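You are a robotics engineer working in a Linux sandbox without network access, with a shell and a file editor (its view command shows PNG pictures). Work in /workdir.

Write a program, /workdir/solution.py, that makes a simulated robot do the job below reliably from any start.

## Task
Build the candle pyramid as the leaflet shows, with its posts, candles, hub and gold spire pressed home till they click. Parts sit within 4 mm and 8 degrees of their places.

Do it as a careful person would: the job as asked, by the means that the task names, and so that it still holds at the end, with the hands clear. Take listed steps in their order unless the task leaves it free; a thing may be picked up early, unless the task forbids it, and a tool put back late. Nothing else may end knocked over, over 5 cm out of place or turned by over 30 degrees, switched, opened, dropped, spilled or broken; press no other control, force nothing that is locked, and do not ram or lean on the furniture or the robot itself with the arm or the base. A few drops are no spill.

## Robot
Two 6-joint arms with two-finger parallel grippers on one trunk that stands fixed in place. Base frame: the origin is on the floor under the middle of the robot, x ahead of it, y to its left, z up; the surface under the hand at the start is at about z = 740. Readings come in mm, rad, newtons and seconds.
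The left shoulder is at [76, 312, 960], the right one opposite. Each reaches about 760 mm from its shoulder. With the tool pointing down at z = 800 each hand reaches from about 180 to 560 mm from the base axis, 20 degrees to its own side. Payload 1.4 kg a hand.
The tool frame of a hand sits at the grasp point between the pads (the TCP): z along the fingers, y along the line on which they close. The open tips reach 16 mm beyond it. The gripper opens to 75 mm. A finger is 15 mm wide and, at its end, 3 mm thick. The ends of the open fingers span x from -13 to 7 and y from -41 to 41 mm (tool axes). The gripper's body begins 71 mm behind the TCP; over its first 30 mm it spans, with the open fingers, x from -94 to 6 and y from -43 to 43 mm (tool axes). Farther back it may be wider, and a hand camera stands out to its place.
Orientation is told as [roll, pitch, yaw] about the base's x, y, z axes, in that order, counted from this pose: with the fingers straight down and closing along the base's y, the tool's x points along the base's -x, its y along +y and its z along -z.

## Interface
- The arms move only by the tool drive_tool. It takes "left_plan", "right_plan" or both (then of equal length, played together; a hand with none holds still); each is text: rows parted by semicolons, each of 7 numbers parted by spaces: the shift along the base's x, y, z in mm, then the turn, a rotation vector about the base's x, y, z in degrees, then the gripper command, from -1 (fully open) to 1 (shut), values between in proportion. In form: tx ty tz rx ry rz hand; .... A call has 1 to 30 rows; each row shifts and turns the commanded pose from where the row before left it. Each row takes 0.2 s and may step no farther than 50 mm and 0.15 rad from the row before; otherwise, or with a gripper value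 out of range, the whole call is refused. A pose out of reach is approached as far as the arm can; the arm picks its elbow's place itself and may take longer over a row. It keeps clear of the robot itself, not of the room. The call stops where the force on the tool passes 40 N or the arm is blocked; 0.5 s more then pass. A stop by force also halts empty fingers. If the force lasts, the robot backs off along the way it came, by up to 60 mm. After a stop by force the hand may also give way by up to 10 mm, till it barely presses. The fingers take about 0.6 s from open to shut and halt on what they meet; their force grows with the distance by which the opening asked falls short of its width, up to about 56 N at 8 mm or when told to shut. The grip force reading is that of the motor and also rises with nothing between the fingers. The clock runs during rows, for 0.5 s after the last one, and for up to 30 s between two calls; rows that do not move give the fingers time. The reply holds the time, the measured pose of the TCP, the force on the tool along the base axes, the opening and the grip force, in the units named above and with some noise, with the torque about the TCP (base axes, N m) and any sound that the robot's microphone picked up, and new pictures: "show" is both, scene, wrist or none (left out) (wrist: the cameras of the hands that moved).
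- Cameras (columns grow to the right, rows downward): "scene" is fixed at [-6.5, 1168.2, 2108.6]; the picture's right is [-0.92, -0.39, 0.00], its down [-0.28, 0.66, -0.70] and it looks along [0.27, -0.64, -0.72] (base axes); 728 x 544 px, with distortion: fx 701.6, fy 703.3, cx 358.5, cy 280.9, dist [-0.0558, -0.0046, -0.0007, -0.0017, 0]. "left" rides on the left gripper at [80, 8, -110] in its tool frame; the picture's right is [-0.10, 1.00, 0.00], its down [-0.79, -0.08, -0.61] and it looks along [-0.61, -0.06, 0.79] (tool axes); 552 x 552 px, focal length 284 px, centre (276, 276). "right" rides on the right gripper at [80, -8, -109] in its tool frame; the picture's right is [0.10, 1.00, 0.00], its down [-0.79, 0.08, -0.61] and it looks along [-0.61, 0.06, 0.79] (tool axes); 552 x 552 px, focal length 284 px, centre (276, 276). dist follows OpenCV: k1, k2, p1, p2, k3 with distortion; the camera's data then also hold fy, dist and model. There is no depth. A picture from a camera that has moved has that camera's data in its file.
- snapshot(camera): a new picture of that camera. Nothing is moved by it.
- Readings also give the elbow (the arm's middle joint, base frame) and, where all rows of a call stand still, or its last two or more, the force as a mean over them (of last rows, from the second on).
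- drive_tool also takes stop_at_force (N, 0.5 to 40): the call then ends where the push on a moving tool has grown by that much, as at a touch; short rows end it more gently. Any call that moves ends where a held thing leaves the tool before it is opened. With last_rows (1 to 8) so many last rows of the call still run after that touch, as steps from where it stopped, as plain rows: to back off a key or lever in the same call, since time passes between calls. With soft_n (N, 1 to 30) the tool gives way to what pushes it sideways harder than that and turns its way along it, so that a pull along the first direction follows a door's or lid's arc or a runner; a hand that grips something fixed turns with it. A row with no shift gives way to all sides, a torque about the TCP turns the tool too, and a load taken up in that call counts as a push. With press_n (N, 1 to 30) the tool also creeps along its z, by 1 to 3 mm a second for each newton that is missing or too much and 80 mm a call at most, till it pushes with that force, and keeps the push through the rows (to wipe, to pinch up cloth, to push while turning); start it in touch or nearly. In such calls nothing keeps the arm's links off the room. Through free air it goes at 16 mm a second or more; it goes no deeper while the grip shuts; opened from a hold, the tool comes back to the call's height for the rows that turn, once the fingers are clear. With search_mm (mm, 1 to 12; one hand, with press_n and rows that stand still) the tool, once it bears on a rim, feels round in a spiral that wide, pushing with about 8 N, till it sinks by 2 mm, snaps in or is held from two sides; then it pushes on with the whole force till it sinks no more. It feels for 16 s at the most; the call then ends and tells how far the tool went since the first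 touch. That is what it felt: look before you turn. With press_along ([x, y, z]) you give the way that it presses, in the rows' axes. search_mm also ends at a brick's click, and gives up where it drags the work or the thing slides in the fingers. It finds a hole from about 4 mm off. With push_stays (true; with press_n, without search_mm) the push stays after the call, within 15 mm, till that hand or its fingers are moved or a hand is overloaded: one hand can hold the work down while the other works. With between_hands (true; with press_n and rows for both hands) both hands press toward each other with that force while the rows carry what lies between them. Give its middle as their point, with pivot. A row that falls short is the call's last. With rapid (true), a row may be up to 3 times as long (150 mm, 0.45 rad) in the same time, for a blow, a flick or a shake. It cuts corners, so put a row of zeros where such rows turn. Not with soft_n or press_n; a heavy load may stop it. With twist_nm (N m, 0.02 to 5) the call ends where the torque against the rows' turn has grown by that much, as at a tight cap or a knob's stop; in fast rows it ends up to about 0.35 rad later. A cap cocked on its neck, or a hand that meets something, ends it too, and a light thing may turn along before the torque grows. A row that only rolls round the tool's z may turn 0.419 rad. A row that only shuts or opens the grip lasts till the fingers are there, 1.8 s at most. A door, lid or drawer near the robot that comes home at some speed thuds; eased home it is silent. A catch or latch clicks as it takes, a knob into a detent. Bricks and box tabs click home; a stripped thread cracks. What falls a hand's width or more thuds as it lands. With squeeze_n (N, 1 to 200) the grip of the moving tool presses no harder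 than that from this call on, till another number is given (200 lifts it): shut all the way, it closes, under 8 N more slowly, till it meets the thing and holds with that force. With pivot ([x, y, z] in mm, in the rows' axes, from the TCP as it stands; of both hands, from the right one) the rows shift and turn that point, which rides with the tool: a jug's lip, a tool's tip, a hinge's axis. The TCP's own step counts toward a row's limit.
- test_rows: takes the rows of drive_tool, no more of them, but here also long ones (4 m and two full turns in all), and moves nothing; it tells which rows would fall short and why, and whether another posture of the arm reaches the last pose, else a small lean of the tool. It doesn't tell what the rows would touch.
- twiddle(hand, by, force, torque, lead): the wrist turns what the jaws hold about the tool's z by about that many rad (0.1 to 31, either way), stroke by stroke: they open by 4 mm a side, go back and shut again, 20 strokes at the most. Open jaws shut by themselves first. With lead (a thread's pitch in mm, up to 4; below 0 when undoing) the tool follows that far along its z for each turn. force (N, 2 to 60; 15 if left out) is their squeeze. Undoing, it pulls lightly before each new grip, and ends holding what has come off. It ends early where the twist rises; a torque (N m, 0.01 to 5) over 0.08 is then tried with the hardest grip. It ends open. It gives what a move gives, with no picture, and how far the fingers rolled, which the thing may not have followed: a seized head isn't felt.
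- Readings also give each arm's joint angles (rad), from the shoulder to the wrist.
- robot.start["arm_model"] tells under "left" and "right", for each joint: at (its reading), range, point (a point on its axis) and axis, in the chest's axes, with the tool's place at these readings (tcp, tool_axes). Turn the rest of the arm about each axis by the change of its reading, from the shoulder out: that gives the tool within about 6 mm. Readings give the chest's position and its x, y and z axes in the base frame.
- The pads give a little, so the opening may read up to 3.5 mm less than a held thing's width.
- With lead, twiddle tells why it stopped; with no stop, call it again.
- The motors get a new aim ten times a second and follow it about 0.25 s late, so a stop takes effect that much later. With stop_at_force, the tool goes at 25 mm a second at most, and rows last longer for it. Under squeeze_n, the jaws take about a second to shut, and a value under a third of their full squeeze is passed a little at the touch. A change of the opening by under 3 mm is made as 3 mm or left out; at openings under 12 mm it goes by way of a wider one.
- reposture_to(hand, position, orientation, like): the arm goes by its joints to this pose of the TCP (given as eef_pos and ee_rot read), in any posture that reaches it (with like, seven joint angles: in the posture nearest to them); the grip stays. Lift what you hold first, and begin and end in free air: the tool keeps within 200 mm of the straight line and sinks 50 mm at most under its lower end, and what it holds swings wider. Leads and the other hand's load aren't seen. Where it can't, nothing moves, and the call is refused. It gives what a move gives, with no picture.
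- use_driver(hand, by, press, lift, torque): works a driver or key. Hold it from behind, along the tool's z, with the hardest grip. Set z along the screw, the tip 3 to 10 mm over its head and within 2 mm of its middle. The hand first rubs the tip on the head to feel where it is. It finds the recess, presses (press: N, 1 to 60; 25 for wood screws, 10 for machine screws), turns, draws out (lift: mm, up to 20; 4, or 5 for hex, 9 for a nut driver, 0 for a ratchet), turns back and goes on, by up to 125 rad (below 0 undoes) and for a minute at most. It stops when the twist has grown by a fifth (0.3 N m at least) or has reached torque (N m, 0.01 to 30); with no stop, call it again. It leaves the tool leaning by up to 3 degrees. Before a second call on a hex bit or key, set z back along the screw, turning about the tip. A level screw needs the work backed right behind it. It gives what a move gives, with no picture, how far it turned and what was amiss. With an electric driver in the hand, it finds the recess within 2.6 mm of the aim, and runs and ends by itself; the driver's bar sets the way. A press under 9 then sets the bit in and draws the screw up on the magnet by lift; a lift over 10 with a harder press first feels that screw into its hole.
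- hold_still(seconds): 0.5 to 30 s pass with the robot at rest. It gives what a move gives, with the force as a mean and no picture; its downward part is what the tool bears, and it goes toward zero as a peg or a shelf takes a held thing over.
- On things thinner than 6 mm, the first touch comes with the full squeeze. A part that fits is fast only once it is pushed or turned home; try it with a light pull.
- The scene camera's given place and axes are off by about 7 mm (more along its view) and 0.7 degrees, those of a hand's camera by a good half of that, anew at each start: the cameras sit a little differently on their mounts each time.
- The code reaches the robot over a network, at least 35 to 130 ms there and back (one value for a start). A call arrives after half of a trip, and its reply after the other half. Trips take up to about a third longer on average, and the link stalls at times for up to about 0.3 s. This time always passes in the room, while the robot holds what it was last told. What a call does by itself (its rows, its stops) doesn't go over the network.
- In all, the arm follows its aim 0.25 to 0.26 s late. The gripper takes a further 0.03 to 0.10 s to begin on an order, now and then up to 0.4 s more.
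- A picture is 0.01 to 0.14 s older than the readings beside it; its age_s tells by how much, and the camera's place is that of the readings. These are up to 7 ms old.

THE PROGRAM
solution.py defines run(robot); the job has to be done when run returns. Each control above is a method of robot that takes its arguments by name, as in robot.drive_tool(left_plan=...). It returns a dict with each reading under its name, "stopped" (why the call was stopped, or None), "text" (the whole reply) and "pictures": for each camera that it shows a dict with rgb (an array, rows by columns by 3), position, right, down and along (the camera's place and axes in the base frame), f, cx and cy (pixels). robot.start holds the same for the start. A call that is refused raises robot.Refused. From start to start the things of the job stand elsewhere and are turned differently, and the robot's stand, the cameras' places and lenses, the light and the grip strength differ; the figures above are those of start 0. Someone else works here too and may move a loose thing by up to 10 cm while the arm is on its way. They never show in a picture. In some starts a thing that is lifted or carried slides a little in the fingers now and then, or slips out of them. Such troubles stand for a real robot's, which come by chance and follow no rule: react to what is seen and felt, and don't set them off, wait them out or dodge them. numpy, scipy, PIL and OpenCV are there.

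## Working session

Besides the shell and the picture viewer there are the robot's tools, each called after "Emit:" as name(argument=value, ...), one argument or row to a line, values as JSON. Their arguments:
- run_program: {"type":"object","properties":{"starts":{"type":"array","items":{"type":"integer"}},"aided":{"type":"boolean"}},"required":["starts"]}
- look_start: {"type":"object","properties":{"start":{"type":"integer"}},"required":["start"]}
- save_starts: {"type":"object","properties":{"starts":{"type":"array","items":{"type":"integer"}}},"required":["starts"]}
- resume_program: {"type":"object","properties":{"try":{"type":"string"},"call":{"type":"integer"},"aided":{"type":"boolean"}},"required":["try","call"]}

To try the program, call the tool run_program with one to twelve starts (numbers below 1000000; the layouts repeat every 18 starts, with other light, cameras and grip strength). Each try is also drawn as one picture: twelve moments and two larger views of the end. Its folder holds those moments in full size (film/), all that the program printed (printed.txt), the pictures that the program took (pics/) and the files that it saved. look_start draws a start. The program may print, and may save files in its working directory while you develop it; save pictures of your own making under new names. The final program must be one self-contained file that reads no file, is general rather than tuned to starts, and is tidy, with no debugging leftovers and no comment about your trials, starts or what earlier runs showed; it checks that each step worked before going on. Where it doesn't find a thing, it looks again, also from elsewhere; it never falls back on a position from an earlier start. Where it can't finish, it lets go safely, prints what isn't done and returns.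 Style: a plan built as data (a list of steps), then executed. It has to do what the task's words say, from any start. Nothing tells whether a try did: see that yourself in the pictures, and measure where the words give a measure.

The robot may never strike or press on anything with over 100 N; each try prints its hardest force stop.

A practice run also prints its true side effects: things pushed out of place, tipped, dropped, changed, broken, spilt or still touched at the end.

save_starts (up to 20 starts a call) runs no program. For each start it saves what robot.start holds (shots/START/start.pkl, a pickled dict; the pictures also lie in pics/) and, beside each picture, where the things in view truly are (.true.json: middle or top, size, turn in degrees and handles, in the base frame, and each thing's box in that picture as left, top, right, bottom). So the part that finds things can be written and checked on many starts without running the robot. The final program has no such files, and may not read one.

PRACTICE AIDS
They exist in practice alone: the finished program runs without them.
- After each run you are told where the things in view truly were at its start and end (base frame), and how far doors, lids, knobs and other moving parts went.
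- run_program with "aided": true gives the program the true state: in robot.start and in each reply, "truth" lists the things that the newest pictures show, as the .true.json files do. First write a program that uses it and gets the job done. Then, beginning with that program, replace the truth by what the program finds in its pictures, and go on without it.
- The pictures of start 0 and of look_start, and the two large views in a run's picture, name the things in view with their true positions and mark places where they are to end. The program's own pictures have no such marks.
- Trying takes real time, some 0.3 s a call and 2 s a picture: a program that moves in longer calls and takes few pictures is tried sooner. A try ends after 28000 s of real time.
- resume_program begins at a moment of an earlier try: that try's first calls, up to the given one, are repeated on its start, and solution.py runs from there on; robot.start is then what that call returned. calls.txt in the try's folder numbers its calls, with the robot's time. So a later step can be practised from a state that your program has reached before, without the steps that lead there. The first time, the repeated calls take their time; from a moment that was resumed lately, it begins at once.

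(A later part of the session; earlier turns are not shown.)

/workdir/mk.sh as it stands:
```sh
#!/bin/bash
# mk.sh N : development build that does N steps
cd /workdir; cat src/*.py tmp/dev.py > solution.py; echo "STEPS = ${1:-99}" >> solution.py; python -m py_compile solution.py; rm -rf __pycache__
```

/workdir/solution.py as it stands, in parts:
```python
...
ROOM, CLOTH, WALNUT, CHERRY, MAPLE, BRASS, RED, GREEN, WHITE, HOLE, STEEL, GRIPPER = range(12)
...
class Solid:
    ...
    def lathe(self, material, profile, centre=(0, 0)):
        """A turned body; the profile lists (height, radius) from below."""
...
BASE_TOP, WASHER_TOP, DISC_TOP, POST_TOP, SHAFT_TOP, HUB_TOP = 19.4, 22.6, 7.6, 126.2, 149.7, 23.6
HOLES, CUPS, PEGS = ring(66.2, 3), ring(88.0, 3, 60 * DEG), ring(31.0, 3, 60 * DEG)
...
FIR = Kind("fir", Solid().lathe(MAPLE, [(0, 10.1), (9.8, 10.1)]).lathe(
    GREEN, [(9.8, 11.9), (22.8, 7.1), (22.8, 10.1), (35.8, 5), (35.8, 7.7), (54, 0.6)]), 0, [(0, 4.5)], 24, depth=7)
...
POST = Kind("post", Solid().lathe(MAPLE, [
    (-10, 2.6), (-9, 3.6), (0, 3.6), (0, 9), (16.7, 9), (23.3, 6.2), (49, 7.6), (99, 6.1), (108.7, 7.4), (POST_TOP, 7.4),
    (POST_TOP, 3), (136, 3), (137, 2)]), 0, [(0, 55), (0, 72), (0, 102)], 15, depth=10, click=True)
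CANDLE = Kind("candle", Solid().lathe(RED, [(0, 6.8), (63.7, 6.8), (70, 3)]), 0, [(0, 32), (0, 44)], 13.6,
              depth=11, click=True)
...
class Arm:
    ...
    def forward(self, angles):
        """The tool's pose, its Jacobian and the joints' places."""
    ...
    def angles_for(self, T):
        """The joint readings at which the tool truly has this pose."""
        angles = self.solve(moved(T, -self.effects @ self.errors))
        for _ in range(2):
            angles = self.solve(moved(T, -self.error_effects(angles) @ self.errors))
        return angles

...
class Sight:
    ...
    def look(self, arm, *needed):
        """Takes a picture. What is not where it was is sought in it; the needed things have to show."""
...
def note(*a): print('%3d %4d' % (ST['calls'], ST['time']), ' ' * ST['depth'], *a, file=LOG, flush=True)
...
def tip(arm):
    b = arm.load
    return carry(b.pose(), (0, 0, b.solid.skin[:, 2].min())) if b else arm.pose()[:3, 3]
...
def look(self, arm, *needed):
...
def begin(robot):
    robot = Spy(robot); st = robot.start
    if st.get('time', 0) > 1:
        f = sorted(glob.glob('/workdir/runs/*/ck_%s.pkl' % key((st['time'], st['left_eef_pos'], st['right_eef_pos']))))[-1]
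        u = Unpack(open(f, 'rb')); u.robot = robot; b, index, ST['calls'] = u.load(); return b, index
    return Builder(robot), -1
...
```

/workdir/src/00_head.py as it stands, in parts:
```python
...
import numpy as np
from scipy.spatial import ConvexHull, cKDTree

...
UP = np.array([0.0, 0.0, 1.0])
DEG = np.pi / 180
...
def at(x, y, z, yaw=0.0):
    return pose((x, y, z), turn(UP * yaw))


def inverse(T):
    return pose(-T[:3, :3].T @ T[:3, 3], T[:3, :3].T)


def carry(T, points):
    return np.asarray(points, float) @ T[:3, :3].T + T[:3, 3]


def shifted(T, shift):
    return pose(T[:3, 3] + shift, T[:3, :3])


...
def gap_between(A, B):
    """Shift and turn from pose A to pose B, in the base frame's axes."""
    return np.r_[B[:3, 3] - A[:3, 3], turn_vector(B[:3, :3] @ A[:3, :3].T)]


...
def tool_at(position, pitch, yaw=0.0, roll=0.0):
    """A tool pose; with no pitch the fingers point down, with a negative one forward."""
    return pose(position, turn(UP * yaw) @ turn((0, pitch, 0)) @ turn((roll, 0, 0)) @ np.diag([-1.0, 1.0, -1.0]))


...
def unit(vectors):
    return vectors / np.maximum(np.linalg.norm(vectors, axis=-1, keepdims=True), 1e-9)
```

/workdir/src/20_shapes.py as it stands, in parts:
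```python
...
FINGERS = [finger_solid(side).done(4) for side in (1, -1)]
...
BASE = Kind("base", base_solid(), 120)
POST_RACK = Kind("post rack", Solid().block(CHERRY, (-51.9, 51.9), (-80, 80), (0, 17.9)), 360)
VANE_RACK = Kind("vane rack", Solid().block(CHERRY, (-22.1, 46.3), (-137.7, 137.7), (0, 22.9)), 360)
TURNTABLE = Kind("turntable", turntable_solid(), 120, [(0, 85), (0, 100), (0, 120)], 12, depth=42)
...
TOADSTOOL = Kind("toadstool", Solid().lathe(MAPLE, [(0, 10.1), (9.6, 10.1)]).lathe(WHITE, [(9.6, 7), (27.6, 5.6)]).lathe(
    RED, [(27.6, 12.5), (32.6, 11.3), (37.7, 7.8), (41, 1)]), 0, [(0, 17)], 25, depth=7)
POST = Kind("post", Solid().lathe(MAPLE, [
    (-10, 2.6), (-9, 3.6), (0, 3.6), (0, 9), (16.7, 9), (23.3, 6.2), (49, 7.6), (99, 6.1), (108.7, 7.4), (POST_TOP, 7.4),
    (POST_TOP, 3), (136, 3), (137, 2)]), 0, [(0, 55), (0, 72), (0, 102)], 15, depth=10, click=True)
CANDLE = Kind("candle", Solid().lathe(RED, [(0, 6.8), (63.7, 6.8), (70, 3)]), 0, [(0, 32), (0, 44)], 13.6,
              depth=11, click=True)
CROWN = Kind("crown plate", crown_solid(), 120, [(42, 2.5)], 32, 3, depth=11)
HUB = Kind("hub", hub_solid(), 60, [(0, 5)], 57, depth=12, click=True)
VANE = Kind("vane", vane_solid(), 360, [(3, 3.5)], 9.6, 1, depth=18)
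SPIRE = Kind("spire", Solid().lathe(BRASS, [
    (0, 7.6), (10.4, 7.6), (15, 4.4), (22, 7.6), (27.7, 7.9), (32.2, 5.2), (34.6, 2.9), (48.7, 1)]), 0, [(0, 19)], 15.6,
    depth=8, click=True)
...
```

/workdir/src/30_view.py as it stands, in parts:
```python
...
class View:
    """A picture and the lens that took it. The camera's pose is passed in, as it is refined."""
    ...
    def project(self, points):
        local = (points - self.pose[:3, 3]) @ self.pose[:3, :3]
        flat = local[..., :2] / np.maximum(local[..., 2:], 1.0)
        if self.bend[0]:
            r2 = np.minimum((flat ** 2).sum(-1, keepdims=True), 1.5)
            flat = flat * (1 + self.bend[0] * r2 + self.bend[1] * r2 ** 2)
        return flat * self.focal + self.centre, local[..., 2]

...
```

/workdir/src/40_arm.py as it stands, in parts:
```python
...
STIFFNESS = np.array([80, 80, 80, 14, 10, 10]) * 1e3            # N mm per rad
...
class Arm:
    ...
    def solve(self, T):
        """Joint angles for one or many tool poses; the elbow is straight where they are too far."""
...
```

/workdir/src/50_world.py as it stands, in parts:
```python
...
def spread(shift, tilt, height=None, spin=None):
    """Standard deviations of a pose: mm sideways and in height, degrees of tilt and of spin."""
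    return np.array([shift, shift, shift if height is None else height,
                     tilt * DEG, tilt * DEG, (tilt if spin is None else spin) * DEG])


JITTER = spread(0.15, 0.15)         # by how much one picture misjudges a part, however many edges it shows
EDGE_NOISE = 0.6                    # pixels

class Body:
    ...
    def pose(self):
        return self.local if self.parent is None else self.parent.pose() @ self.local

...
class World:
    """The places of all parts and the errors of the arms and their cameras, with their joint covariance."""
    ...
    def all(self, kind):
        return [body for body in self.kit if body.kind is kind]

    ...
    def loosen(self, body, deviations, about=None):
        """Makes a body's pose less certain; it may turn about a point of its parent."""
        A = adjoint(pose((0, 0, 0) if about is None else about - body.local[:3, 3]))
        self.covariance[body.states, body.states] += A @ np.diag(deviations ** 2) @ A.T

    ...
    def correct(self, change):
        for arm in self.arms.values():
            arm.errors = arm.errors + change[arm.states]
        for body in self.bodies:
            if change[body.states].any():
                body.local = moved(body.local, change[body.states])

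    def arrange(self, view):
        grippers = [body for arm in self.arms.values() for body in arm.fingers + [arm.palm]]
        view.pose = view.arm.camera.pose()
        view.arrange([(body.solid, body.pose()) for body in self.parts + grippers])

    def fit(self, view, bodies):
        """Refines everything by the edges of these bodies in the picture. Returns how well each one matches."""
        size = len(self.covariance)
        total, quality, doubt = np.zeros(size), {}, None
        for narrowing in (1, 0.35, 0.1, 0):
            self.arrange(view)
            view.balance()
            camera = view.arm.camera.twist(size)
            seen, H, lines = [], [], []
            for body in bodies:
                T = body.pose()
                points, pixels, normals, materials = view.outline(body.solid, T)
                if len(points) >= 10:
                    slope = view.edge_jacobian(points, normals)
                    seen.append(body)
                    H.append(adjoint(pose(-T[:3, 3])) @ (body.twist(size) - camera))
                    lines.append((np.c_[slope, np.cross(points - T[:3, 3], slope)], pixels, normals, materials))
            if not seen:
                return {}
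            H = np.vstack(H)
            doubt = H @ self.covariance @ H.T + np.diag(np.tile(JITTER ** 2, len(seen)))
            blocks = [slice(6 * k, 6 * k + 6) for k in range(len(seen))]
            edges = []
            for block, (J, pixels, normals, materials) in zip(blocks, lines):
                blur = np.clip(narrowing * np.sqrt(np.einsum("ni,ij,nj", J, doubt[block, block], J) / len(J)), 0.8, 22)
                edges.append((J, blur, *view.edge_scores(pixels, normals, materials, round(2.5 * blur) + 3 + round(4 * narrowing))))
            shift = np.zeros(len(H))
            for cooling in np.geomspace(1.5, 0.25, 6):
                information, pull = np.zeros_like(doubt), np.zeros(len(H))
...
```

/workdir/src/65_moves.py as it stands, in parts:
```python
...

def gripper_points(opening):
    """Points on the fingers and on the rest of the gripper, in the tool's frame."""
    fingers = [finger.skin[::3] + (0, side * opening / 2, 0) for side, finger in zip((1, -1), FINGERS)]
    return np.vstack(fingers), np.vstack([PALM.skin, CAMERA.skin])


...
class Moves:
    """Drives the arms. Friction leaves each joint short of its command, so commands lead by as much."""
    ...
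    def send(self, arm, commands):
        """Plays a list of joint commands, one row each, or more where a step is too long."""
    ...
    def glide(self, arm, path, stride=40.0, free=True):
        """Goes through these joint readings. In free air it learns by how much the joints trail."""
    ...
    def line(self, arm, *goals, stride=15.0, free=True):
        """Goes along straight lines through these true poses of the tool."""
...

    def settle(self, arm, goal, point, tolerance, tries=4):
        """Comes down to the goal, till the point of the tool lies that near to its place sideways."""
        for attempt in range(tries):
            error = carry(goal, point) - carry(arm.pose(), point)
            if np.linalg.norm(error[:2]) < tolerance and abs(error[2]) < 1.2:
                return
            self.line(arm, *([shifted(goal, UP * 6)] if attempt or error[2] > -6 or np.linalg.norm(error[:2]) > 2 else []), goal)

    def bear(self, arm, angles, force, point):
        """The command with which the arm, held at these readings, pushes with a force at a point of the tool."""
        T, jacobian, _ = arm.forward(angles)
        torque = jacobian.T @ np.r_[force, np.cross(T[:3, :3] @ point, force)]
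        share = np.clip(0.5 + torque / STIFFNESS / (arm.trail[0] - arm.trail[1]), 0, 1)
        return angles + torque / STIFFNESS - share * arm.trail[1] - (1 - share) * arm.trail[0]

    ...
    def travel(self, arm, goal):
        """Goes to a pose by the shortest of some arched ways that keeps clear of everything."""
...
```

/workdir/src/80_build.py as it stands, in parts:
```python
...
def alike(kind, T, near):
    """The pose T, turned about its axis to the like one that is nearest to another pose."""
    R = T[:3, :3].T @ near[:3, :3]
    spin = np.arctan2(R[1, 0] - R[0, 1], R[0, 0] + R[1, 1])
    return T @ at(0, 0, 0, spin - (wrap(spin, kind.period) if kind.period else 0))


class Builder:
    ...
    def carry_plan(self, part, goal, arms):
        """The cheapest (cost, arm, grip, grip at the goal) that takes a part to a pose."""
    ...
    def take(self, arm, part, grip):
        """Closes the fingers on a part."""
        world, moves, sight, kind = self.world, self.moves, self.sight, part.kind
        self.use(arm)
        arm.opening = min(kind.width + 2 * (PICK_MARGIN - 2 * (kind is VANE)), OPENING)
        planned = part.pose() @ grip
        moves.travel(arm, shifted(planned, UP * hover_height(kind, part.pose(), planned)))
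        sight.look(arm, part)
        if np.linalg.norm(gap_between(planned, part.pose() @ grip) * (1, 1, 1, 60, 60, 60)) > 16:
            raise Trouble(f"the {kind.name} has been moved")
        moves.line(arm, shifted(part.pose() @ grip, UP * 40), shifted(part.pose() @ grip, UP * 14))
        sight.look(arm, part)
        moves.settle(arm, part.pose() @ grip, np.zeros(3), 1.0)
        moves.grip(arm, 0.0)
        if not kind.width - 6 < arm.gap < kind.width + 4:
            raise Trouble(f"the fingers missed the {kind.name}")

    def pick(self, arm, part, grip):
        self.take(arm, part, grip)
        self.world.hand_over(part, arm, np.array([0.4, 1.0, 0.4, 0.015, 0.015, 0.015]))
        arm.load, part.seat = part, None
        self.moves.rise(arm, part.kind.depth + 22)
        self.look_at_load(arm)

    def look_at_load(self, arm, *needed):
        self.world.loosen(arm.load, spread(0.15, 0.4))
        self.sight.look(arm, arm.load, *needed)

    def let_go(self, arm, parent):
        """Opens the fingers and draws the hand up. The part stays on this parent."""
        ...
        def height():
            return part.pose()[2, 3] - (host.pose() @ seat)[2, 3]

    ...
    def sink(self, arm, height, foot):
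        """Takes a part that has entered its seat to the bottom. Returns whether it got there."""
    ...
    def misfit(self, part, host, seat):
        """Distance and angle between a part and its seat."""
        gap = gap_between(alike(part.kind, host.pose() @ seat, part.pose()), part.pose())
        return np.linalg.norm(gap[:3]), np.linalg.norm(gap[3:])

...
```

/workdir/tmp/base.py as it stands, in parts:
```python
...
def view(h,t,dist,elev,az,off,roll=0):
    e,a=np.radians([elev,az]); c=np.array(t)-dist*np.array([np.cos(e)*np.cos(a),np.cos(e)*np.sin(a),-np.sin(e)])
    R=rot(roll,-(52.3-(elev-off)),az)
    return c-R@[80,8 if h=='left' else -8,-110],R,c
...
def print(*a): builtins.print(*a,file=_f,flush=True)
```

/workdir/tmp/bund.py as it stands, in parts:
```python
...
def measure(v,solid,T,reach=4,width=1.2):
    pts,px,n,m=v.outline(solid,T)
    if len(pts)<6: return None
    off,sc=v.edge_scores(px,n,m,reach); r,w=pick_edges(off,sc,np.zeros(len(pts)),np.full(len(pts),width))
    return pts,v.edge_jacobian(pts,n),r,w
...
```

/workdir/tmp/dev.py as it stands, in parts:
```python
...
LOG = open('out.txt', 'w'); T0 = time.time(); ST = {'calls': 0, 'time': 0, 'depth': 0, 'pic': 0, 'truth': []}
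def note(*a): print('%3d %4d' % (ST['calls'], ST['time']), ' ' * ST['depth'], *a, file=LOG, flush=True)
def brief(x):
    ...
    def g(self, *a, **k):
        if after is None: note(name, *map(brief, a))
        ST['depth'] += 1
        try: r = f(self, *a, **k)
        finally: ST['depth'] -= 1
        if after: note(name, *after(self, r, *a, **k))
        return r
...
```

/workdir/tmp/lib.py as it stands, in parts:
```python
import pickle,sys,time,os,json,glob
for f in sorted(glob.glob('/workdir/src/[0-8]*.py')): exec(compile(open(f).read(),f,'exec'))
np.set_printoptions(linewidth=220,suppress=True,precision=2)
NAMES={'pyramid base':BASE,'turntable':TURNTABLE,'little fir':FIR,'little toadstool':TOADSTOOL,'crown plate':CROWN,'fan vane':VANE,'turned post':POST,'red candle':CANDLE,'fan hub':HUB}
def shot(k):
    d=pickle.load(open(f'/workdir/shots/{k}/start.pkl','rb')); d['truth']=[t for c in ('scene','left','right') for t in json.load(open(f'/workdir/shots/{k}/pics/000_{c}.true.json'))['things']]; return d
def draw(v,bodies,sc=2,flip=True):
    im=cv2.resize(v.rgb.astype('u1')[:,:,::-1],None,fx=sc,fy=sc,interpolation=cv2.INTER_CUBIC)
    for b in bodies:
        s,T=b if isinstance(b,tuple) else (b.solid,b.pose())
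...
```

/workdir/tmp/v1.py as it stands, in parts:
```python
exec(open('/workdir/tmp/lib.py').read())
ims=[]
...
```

View /workdir/tmp/m.jpg

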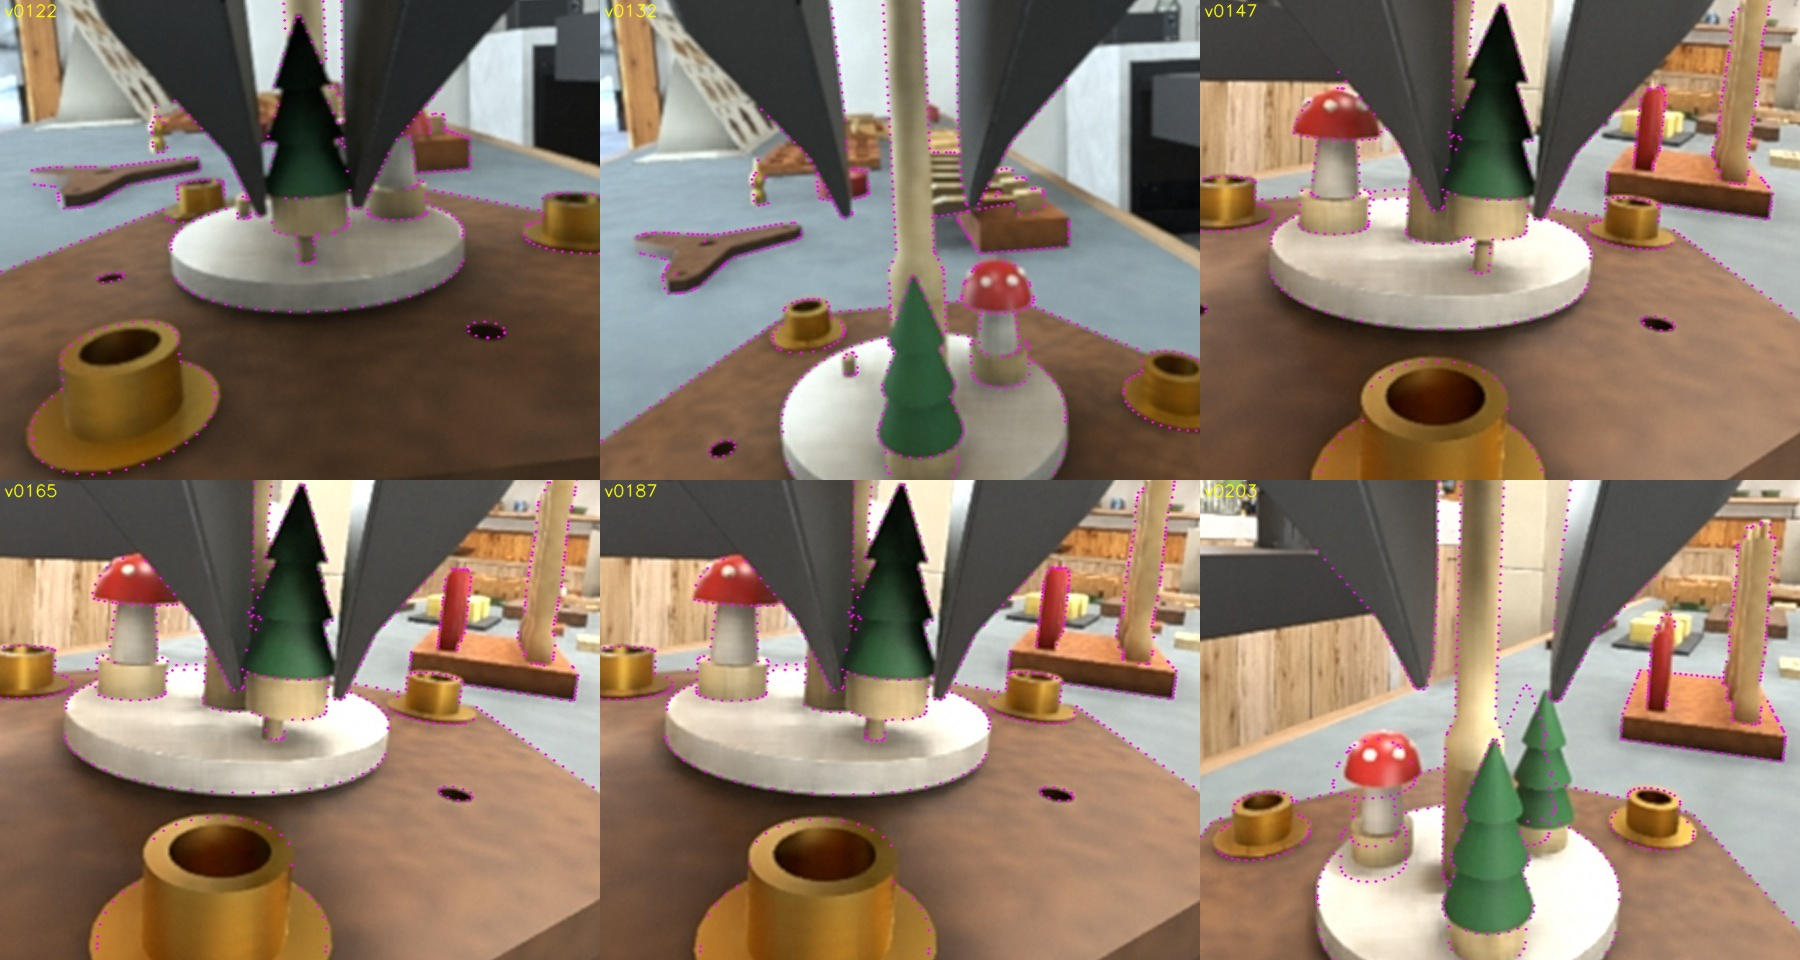

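```bash
cd /workdir
python - <<'E'
import re
p='/workdir/src/65_moves.py'; s=open(p).read()
a=s.index('    def settle('); b=s.index('    def bear(')
s=s[:a]+'''    def swoop(self, arm, goal, height, free=True):
        """Comes straight down to the goal from a height. Joints that hardly share in that get a run-up before."""
        low, middle, high = (arm.angles_for(shifted(goal, UP * level)) for level in (0, height, height + 6))
        idle = abs(low - middle) < 0.005
        low[idle] = middle[idle] = (0.65 * low + 0.35 * middle)[idle]
        start = middle - np.where(low < middle, -1, 1) * np.maximum(abs(high - middle), RUN_UP)
        lift = [arm.angles_for(shifted(arm.pose(), UP * 0.8 * height))] if arm.pose()[2, 3] < goal[2, 3] + 0.6 * height else []
        self.glide(arm, lift + [start, middle, low], 7.0, free)

'''+s[b:]
s=s.replace('''def gripper_points(opening):''','''RUN_UP = 0.011


def gripper_points(opening):''')
open(p,'w').write(s)
p='/workdir/src/50_world.py'; s=open(p).read()
s=s.replace('''            seen, H, lines = [], [], []
''','''            seen, H, lines, jitter = [], [], [], []
''')
s=s.replace('''                    lines.append((np.c_[slope, np.cross(points - T[:3, 3], slope)], pixels, normals, materials))
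''','''                    lines.append((np.c_[slope, np.cross(points - T[:3, 3], slope)], pixels, normals, materials))
                    ray = np.r_[points.mean(0) - view.pose[:3, 3], 0, 0, 0] * SIZE_NOISE / np.linalg.norm(pixels.std(0))
                    jitter.append(np.diag(JITTER ** 2) + np.outer(ray, ray))
''')
s=s.replace("np.diag(np.tile(JITTER ** 2, len(seen)))","block_diag(*jitter)")
s=s.replace("EDGE_NOISE = 0.6                    # pixels","EDGE_NOISE, SIZE_NOISE = 0.6, 0.7   # pixels: of one edge point, and of a part's apparent size")
s=s.replace('''    def arrange(self, view):''','''    def measure(self, row, residual, deviation):
        """Takes in one measured quantity; the row tells how it goes with the errors."""
        spill = self.covariance @ row
        gain = spill / (row @ spill + deviation ** 2)
        self.correct(gain * residual)
        self.covariance -= np.outer(gain, spill)

    def arrange(self, view):''')
open(p,'w').write(s)
p='/workdir/src/00_head.py'; s=open(p).read()
s=s.replace("from scipy.spatial","from scipy.linalg import block_diag\nfrom scipy.spatial")
open(p,'w').write(s)
p='/workdir/src/80_build.py'; s=open(p).read()
s=s.replace('''        moves.settle(arm, part.pose() @ grip, np.zeros(3), 1.0)
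''','''        moves.line(arm, part.pose() @ grip)
        for _ in range(3):
            if np.linalg.norm(gap_between(part.pose() @ grip, arm.pose())[:3]) > 2:
                moves.swoop(arm, part.pose() @ grip, 10)
''')
open(p,'w').write(s)
E
cat > tmp/x1.py <<'E'

def run(robot):
    b, first = begin(robot); world, moves = b.world, b.moves; rng = np.random.default_rng(1)
    try:
      for kind, host, seat in ((POST, b.base, at(*HOLES[1], BASE_TOP)), (CANDLE, b.base, at(*CUPS[1], 21.2)), (FIR, b.turntable, at(*PEGS[0], DISC_TOP))):
        arms = [world.arms['left']]
        cost, arm, grip, last, part = min(((*b.carry_plan(p, host.pose() @ seat, arms), p) for p in world.all(kind)), key=lambda p: p[0])
        note('cost', cost)
        b.pick(arm, part, grip); ST['seat'] = host, seat
        spin = inverse(seat) @ alike(kind, seat, seat @ last @ part.local)
        goal = lambda h: shifted(host.pose() @ seat @ spin, UP * h) @ inverse(part.local)
        low = part.solid.skin[:, 2].min()
        foot = lambda: carry(part.local, (0, 0, low))
        offs = lambda: tip(arm) - carry(host.pose() @ seat, (0, 0, low))
        moves.travel(arm, goal(kind.depth + 24)); b.look_at_load(arm, host)
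        moves.swoop(arm, goal(kind.depth + 4), 14); b.look_at_load(arm, host)
        out = unit(arm.forward(arm.angles)[2][3][:2] - arm.foot); side = np.array([-out[1], out[0]]); A = np.array([out, side])
        for k in range(5):
            moves.swoop(arm, goal(kind.depth + 4), 14); note('free', A @ offs()[:2], '%.1f' % (offs()[2] - kind.depth))
        b.look_at_load(arm, host)
        for k, aim in enumerate([(0, 0), (-1, 0), (-2, 0), (-3, 0), (-4, 0), (1, 0), (2, 0), (-1, 1), (-1, -1), (-1, 2), (-1, -2), (-1, 3), (-1, -3), (-1, 0), (-1, 0), (-1, 0)]):
            moves.swoop(arm, shifted(goal(kind.depth - 5.5), np.r_[np.array(aim) @ A, 0]), 14, free=False)
            note('peck', aim, A @ offs()[:2], '%.1f' % (offs()[2] - kind.depth), 'F', arm.force)
            if kind is FIR and k % 2:
                world.loosen(b.turntable, spread(0, 0, 0, 2)); b.look_at_load(arm, host)
        for k in range(6):
            if offs()[2] < kind.depth - 2.5: break
            moves.swoop(arm, shifted(goal(kind.depth - 5.5), np.r_[rng.normal(0, .7, 2) - out, 0]), 14, free=False)
            note('peck', A @ offs()[:2], '%.1f' % (offs()[2] - kind.depth), 'F', arm.force)
        b.look_at_load(arm, host)
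        moves.clicked = False
        note('sunk', b.sink(arm, lambda: offs()[2], foot())); b.look_at_load(arm, host)
        b.let_go(arm, host); ST.pop('seat'); b.sight.look(arm, part); b.misfit(part, host, seat)
    except Exception:
        note(traceback.format_exc()); print(traceback.format_exc()[-300:])
E
./mk.sh 7; cat tmp/x1.py >> solution.py
```

```text
(no output)
```

Emit:
resume_program(
  try="011_start3",
  call=93,
)

```text
start 3: the program ran to its end; ended at 236 s after 46 calls; force stops 0; side effects: py post0 is still touched; picture: runs/013_start3/film.png
truly, at the start (base frame, mm): pyramid base middle [458.0, -18.0, 772.0], turned -89.0 degrees; turntable middle [550.0, 150.0, 821.0], turned -90.0 degrees; little fir middle [363.0, 290.0, 767.0], turned -83.0 degrees; little fir middle [278.0, 149.0, 767.0], turned -90.0 degrees; little toadstool middle [395.0, 187.0, 760.0], turned -107.0 degrees; crown plate middle [616.0, -296.0, 745.0], turned -120.0 degrees; fan vane middle [383.0, -267.0, 766.0], turned 0.0 degrees; fan vane middle [383.0, -313.0, 766.0], turned 0.0 degrees; fan vane middle [383.0, -359.0, 766.0], turned 0.0 degrees; fan vane middle [383.0, -405.0, 766.0], turned 0.0 degrees; fan vane middle [383.0, -451.0, 766.0], turned 0.0 degrees; fan vane middle [383.0, -497.0, 766.0], turned 0.0 degrees; turned post middle [517.0, 361.0, 821.0], turned -83.0 degrees; red candle middle [457.0, 354.0, 781.0], turned -83.0 degrees; turned post middle [523.0, 306.0, 821.0], turned -83.0 degrees; red candle middle [464.0, 299.0, 781.0], turned -83.0 degrees
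truly, at the end (base frame, mm): pyramid base middle [458.0, -18.0, 772.0], turned -89.0 degrees; turntable middle [458.0, -18.0, 844.0], turned -129.0 degrees; little fir middle [363.0, 290.0, 767.0], turned -83.0 degrees; little fir middle [278.0, 149.0, 767.0], turned -90.0 degrees; little toadstool middle [434.0, 1.0, 791.0], turned -126.0 degrees; crown plate middle [616.0, -296.0, 745.0], turned -120.0 degrees; fan vane middle [383.0, -267.0, 766.0], turned 0.0 degrees; fan vane middle [383.0, -313.0, 766.0], turned 0.0 degrees; fan vane middle [383.0, -359.0, 766.0], turned 0.0 degrees; fan vane middle [383.0, -405.0, 766.0], turned 0.0 degrees; fan vane middle [383.0, -451.0, 766.0], turned 0.0 degrees; fan vane middle [383.0, -497.0, 766.0], turned 0.0 degrees; turned post middle [433.0, 36.0, 836.0], turned -129.0 degrees; red candle middle [455.0, 353.0, 781.0], turned -83.0 degrees; turned post middle [522.0, 307.0, 821.0], turned -82.0 degrees; red candle middle [462.0, 299.0, 781.0], turned -82.0 degrees
elf.send(arm, list(np.linspace(arm.command, goal, count + 1)[1:]) + [goal])
    ~~~~~~~~~^^^^^^^^^^^^^^^^^^^^^^^^^^^^^^^^^^^^^^^^^^^^^^^^^^^^^^^^^^^^^^^^^^^
  File "solution.py", line 1017, in send
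    raise Trouble(f"the {arm.name} arm stopped short")
<run_path>.Trouble: the left arm stopped short
```

```bash
cd /workdir; cat runs/013_start3/out.txt | cut -c1-150 | head -190
```

```text
 93    0  cost 0.10779727020595145
 93    0  pick left post <-7.4 0.0 71.0 p44 h0>
 93    0   take left post <-7.4 0.0 71.0 p44 h0>
 94  134    travel left <510.1 358.9 929.7 p43 h6> [-0.06  0.73 -0.22] q3 1.91
 95  134    look left post 0.87/102  
 96  136    line <510.8 358.3 842.7 p43 h6> err [-0.87  0.78 -0.07] F [0.1 0.1 0.9] 
 97  136    look left post 0.65/104  
 98  138    line <511.1 358.2 828.5 p43 h6> err [-1.23  0.16 -1.51] F [1.  0.1 0.3] 
 99  139    grip 0.00 gap 13.5 F [0.13 0.33 0.91]
100  140   line <510.3 358.3 859.1 p43 h6> err [-0.22 -0.25 -4.  ] F [ 1.5  0.1 -0.2] 
101  140   look left post 0.79/74  hand [42.59 -0.12 55.77]
102  145  travel left <417.7 38.7 863.5 p42 h-39> [-0.83  0.77 -1.45] q3 2.09
103  145  look left post 0.61/55 base 0.80/241 OFF [-1.49  0.23 32.07] tilt 0.9 hand [42.45 -0.11 55.91]
105  148  look left post 0.68/76 base 0.78/237 OFF [ 1.49  1.81 13.98] tilt 0.4 hand [42.38 -0.05 56.07]
106  151  free [-0.64 -0.23] 4.3
107  154  free [ 0.11 -0.54] 4.2
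108  157  free [-0.45 -0.08] 4.1
109  160  free [ 0.95 -0.2 ] 4.0
110  163  free [-0.07  0.02] 3.9
111  163  look left post 0.61/68 base 0.80/245 OFF [-0.05  0.01 13.89] tilt 0.1 hand [42.28 -0.04 56.02]
112  166  peck (0, 0) [1.3  0.45] -2.7 F [-0.9  0.7  4.9]
113  169  peck (-1, 0) [-0.04  0.17] -4.7 F [ 0.4 -0.2  0.4]
114  172  peck (-2, 0) [0.28 0.55] -3.3 F [-0.2  0.5  3.8]
115  175  peck (-3, 0) [-0.32  0.92] -2.0 F [-0.1  0.9  3.4]
116  178  peck (-4, 0) [-2.68  0.57] -1.8 F [0.3 0.9 2.5]
117  181  peck (1, 0) [2.21 0.54] -1.9 F [-1.5  0.4  4.6]
118  184  peck (2, 0) [5.31 1.17] -1.2 F [-0.5  0.9  4.5]
119  187  peck (-1, 1) [0.92 1.72] -1.9 F [-0.3  1.1  2.1]
120  190  peck (-1, -1) [0.76 0.65] -2.3 F [-0.2  0.7  2.3]
121  193  peck (-1, 2) [1.13 3.33] -1.6 F [ 0.5 -0.1  1.1]
122  196  peck (-1, -2) [ 0.6  -0.06] -4.2 F [0.4 1.  1.4]
123  199  peck (-1, 3) [1.51 3.83] -1.7 F [-0.6  1.   3.3]
124  202  peck (-1, -3) [ 0.42 -1.5 ] -2.6 F [ 0.4 -0.1  0.6]
125  205  peck (-1, 0) [0.67 1.18] -1.5 F [0.2 0.4 2.5]
126  208  peck (-1, 0) [1.43 1.96] -1.6 F [0.2 0.4 2.2]
127  211  peck (-1, 0) [0.79 2.06] -1.6 F [-0.6  1.2  2.3]
128  214  peck [0.5  2.64] -1.6 F [-0.1  1.   2.8]
129  217  peck [1.13 2.  ] -1.2 F [0.5 0.3 2.1]
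130  220  peck [0.56 2.88] -1.2 F [-0.2 -0.5  1.5]
131  223  peck [-0.1   2.27] -1.3 F [-0.3  0.8  2.8]
132  226  peck [1.42 1.97] -1.1 F [ 0.3 -0.2  1.6]
133  229  peck [0.35 1.44] -1.1 F [-0.1  0.8  2. ]
134  229  look left post 0.66/67 base 0.78/239 OFF [1.58 1.6  8.32] tilt 0.1 hand [42.42 -0.03 56.03]
134  229  sink left  
135  231   line <418.7 41.4 828.5 p43 h-39> err [ 2.74 -1.31  9.28] F [-1.1  0.7  3.1] OFF [ 5.15 -0.35  8.38] tilt 0.7
136  232   push 4 F [-1.5 -0.2  8.6] gap 13.5 OFF [5.25 1.07 7.79] tilt 0.5
137  233   push 9 F [-1.8  1.2 13.4] gap 13.5 OFF [4.46 1.74 6.49] tilt 0.3
138  234   push 15 F [-2.1  0.2 17.4] gap 13.5 OFF [2.45 2.41 4.22] tilt 0.4
139  236    !! stops so far: 1 / stopped in row 3 (left hand): the arm was blocked; the commanded pose is now the measured one
139  236  Traceback (most recent call last):
  File "solution.py", line 1631, in run
    note('sunk', b.sink(arm, lambda: offs()[2], foot())); b.look_at_load(arm, host)
                 ~~~~~~^^^^^^^^^^^^^^^^^^^^^^^^^^^^^^^^
  File "solution.py", line 1514, in g
    try: r = f(self, *a, **k)
             ~^^^^^^^^^^^^^^^
  File "solution.py", line 1383, in sink
    moves.push(arm, force, foot, np.clip(height(), 0, 4))
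    ~~~~~~~~~~^^^^^^^^^^^^^^^^^^^^^^^^^^^^^^^^^^^^^^^^^^^
  File "solution.py", line 1514, in g
    try: r = f(self, *a, **k)
             ~^^^^^^^^^^^^^^^
  File "solution.py", line 1075, in push
    self.send(arm, list(np.linspace(arm.command, goal, count + 1)[1:]) + [goal])
    ~~~~~~~~~^^^^^^^^^^^^^^^^^^^^^^^^^^^^^^^^^^^^^^^^^^^^^^^^^^^^^^^^^^^^^^^^^^^
  File "solution.py", line 1017, in send
    raise Trouble(f"the {arm.name} arm stopped short")
<run_path>.Trouble: the left arm stopped short
```

```bash
cd /workdir && cat > tmp/zoom.py <<'E'
# zoom.py out scale half kindname file.pkl ... : zoomed crops round the foot of the held (or named) part, without and with the model
exec(open('/workdir/tmp/lib.py').read())
out, sc, half, name = sys.argv[1], int(sys.argv[2]), int(sys.argv[3]), sys.argv[4]
KINDS = {k.name: k for k in (BASE, POST_RACK, VANE_RACK, TURNTABLE, FIR, TOADSTOOL, POST, CANDLE, CROWN, HUB, VANE, SPIRE)}
cols = []
for f in sys.argv[5:]:
    rgb, arm, cam, tool, gap, parts, truth = pickle.load(open(f, 'rb'))
    v = View(dict(rgb=rgb, f=283.8, cx=276, cy=276, position=cam[:3, 3], right=cam[:3, 0], down=cam[:3, 1], along=cam[:3, 2]))
    sol = [(KINDS[n].solid, T) for n, T, q, l in parts] + [(fi, tool @ at(0, s * gap / 2, 0)) for s, fi in zip((1, -1), FINGERS)]
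    v.arrange(sol)
    n, T, q, l = min((p for p in parts if p[0] == name), key=lambda p: np.linalg.norm(p[1][:3, 3] - tool[:3, 3]))
    c = v.project(carry(T, (0, 0, 3)))[0].astype(int).clip(half, 551 - half)
    ims = [draw(v, b, sc, False)[(c[1] - half) * sc:(c[1] + half) * sc, (c[0] - half) * sc:(c[0] + half) * sc][::-1, ::-1].copy() for b in ([], sol)]
    cv2.putText(ims[0], f[-9:-4], (4, 16), 0, .55, (0, 255, 255), 1, cv2.LINE_AA); cols.append(np.vstack(ims))
cv2.imwrite(out, np.hstack(cols))
E
python tmp/zoom.py tmp/m.jpg 6 36 post runs/013_start3/p0{101,103,111,134}.pkl
```

```text
(no output)
```

View /workdir/tmp/m.jpg

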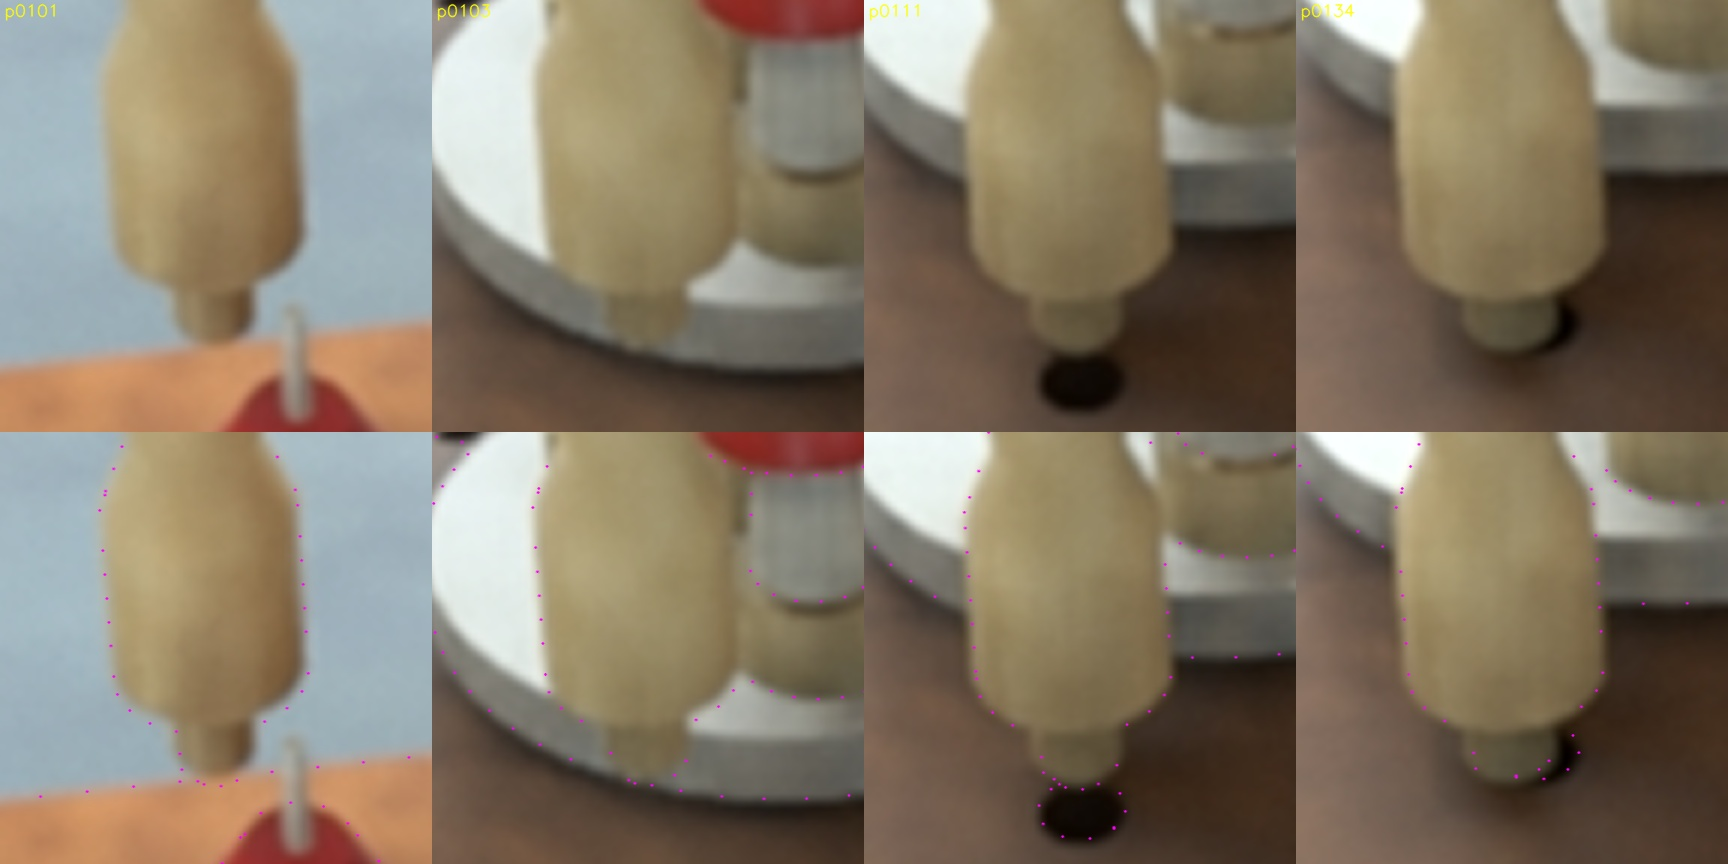

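```bash
cd /workdir && cat > tmp/x2.py <<'E'
exec(open('/workdir/tmp/lib.py').read())
st = shot(3); w = World(st); arm = w.arms['left']; m = Moves(None, w)
for p, h, pos, pt in ((43, -39, (418, 41, 837), (49, 0, 63)), (30, -39, (418, 41, 837), (38, 0, 71)), (15, -39, (418, 41, 837), (25, 0, 78)), (44, -39, (500, -40, 837), (49, 0, 63)), (35, -39, (458, -18, 930), (8, 0, 20))):
    T = tool_at(pos, -p * DEG, h * DEG); q = arm.solve(T)
    _, J, _ = arm.forward(q); r = T[:3, :3] @ pt; Jp = J[:3] + np.cross(J[3:].T, r).T
    C = Jp @ np.diag(1 / STIFFNESS) @ Jp.T
    print(p, q, 'C z col', C[:, 2], 'K z col', np.linalg.inv(C)[:, 2], 'eig', np.linalg.eigvalsh(C))
    for f in (9, 15, 22, 30):
        c = m.bear(arm, q, -UP * f, np.array(pt, float)); g = gap_between(T, arm.forward(c)[0]); print('  ', f, c - q, g[:3], np.linalg.norm(g[:3]).round(), np.linalg.norm(g[3:]).round(2))
E
python tmp/x2.py; ls runs; grep -h -i "blocked" -r runs/00[7-9]*/printed.txt runs/010*/printed.txt runs/00[7-9]*/out.txt runs/010*/out.txt 2>/dev/null | cut -c1-250 | head -20; tail -8 runs/013_start3/calls.txt
```

```text
43 [ 0.61  0.38  2.13 -0.12  1.53 -0.05] C z col [ 4.65 -3.4   5.04] K z col [-0.4   0.31  0.78] eig [ 0.87  8.64 13.01]
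   9 [0.   0.06 0.05 0.1  0.01 0.  ] [-39.91  29.65 -48.98] 70.0 0.21
   15 [0.   0.09 0.07 0.16 0.01 0.  ] [-64.08  47.74 -70.77] 107.0 0.33
   22 [0.   0.13 0.1  0.23 0.02 0.  ] [-93.8   69.83 -91.64] 149.0 0.46
   30 [0.   0.17 0.13 0.31 0.02 0.  ] [-129.34   95.59 -109.31] 194.0 0.62
30 [ 0.62  0.48  1.86  0.28  1.54 -0.05] C z col [ 3.72 -2.73  3.9 ] K z col [-0.22  0.16  0.58] eig [ 1.38  8.77 12.33]
   9 [0.   0.06 0.04 0.07 0.   0.  ] [-32.96  24.4  -40.2 ] 57.0 0.17
   15 [0.   0.09 0.07 0.1  0.01 0.  ] [-51.6   38.31 -58.28] 87.0 0.26
   22 [0.   0.13 0.09 0.15 0.01 0.  ] [-74.24  55.18 -76.52] 120.0 0.37
   30 [0.   0.17 0.12 0.19 0.01 0.  ] [-100.99   75.09  -93.53] 157.0 0.49
15 [ 0.63  0.67  1.48  0.72  1.56 -0.05] C z col [ 2.22 -1.6   3.  ] K z col [-0.1   0.07  0.44] eig [ 2.08  8.84 11.12]
   9 [ 0.    0.06  0.04  0.02 -0.    0.  ] [-21.92  15.73 -33.37] 43.0 0.12
   15 [ 0.    0.09  0.06  0.03 -0.    0.  ] [-33.03  23.72 -49.36] 64.0 0.18
   22 [ 0.    0.13  0.08  0.04 -0.    0.  ] [-46.58  33.45 -66.87] 88.0 0.24
   30 [ 0.    0.17  0.1   0.05 -0.    0.  ] [-62.86  45.16 -85.32] 115.0 0.32
44 [ 0.65  0.73  1.55  0.09  1.55 -0.02] C z col [ 4.83 -3.75  6.87] K z col [-0.25  0.2   0.43] eig [ 1.39 10.1  13.69]
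   9 [0.   0.07 0.05 0.11 0.   0.  ] [-41.17  32.16 -65.93] 84.0 0.23
   15 [0.   0.11 0.08 0.17 0.01 0.  ] [-67.43  52.72 -96.87] 129.0 0.36
   22 [0.   0.16 0.11 0.24 0.01 0.  ] [-100.22   78.36 -127.31] 180.0 0.51
   30 [0.   0.22 0.15 0.32 0.01 0.  ] [-139.65  109.17 -154.37] 235.0 0.69
35 [ 0.67  0.55  1.4   0.59  1.57 -0.01] C z col [ 2.65 -2.13  5.46] K z col [-0.16  0.13  0.31] eig [1.93 7.05 8.73]
   9 [0.   0.07 0.05 0.08 0.   0.  ] [-28.71  22.99 -54.73] 66.0 0.2
   15 [0.   0.1  0.08 0.13 0.   0.  ] [-46.6   37.34 -80.66] 100.0 0.31
   22 [0.   0.15 0.11 0.18 0.   0.  ] [ -68.98   55.3  -107.19] 139.0 0.44
   30 [0.   0.2  0.14 0.24 0.   0.  ] [ -96.05   77.01 -132.45] 181.0 0.58
002_start1
003_start2
004_start2
004_start6
005_start1
005_start11
005_start15
005_start2
005_start6
005_start8
006_start6
006_start8
007_start15
008_start3
009_start3
009_start6
010_start3
011_start3
011_start6
012_start3
013_start3
left [470 -60 930] err [-1.9 -1.2 12.7] [-1.5 -2.5 -0.2] stopped in row 5 (left hand): the arm was blocked; the commanded pose is now the measured one [-2.8, 2.2, -0.3] 2.75 
132 226.6 s drive_tool
133 229.6 s drive_tool
134 229.7 s snapshot
135 231.0 s drive_tool
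136 232.2 s drive_tool
137 233.4 s drive_tool
138 234.7 s drive_tool
139 236.4 s drive_tool
```

```bash
cd /workdir
python - <<'E'
p='/workdir/src/20_shapes.py'; s=open(p).read()
s=s.replace("(-10, 2.6), (-9, 3.6), (0, 3.6), (0, 9)","(-9, 2.9), (-8, 3.9), (0, 3.9), (0, 9)").replace("15, depth=10, click=True","15, depth=9, click=True")
s=s.replace("(63.7, 6.8), (70, 3)]), 0,","(63.7, 6.8), (70, 3)]).lathe(STEEL, [(70, 0.7), (78, 0.7)]), 0,")
open(p,'w').write(s)
p='/workdir/src/65_moves.py'; s=open(p).read()
s=s.replace("        return angles + torque / STIFFNESS - share","        return angles + np.clip(torque / STIFFNESS, -0.16, 0.16) - share")
open(p,'w').write(s)
p='/workdir/tmp/dev.py'; s=open(p).read()
s=s.replace("print('%3d %4d' % (ST['calls'], ST['time']),","print('%3d %4d %4d' % (ST['calls'], ST['time'], time.time() - T0),")
open(p,'w').write(s)
E
cat > tmp/x1.py <<'E'

def run(robot):
    b, first = begin(robot); world, moves = b.world, b.moves; rng = np.random.default_rng(1)
    try:
      for kind, host, seat, n in ((POST, b.base, at(*HOLES[1], BASE_TOP), 9), (CANDLE, b.base, at(*CUPS[1], 21.2), 5)):
        arms = [world.arms['left']]
        cost, arm, grip, last, part = min(((*b.carry_plan(p, host.pose() @ seat, arms), p) for p in world.all(kind) if not p.seat), key=lambda p: p[0])
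        note('cost', cost)
        b.pick(arm, part, grip); ST['seat'] = host, seat
        spin = inverse(seat) @ alike(kind, seat, seat @ last @ part.local)
        goal = lambda h: shifted(host.pose() @ seat @ spin, UP * h) @ inverse(part.local)
        low = part.solid.skin[:, 2].min()
        foot = lambda: carry(part.local, (0, 0, low))
        offs = lambda: tip(arm) - carry(host.pose() @ seat, (0, 0, low))
        moves.travel(arm, goal(kind.depth + 24)); b.look_at_load(arm, host)
        moves.swoop(arm, goal(kind.depth + 3), 12); b.look_at_load(arm, host)
        out = unit(arm.forward(arm.angles)[2][3][:2] - arm.foot); side = np.array([-out[1], out[0]]); A = np.array([out, side])
        def attempt(aim, variant):
            moves.swoop(arm, shifted(goal(kind.depth + 0.8), np.r_[np.array(aim) @ A, 0]), 12)
            before = np.r_[A @ offs()[:2], offs()[2] - kind.depth]
            T = arm.pose()
            if variant:
                press = moves.bear(arm, arm.angles_for(shifted(T, -UP * 1.2)), -UP * 1.5, foot())
                first = moves.bear(arm, arm.angles_for(shifted(T, -UP * 1.2)), -UP * 0.2, foot())
                end = moves.bear(arm, arm.angles_for(shifted(T, -UP * 6)), -UP * 0.3, foot())
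                moves.send(arm, [first, press, press, (press + end) / 2, end, end])
            else:
                moves.glide(arm, [arm.angles_for(shifted(T, -UP * 6.8))], 3.0, False)
            note('peck', variant, aim, before, A @ offs()[:2], '%.1f' % (offs()[2] - kind.depth), 'F', arm.force)
        for k, aim in enumerate([(0, 0), (-1.2, 0), (1.2, 0), (0, 1.2), (0, -1.2), (-2.4, 0), (-1, 1), (-1, -1), (0, 0)][:n]):
            for variant in (0, 1): attempt(aim, variant)
            if k % 3 == 2: b.look_at_load(arm, host)
        for k in range(8):
            if offs()[2] < kind.depth - 3: break
            attempt(rng.normal(0, .5, 2), k % 2)
        b.look_at_load(arm, host)
        moves.clicked = False
        note('sunk', b.sink(arm, lambda: offs()[2], foot())); b.look_at_load(arm, host)
        b.let_go(arm, host); ST.pop('seat'); b.sight.look(arm, part); b.misfit(part, host, seat); part.seat = 1
    except Exception:
        note(traceback.format_exc()); print(traceback.format_exc()[-300:])
E
./mk.sh 7; cat tmp/x1.py >> solution.py
```

```text
(no output)
```

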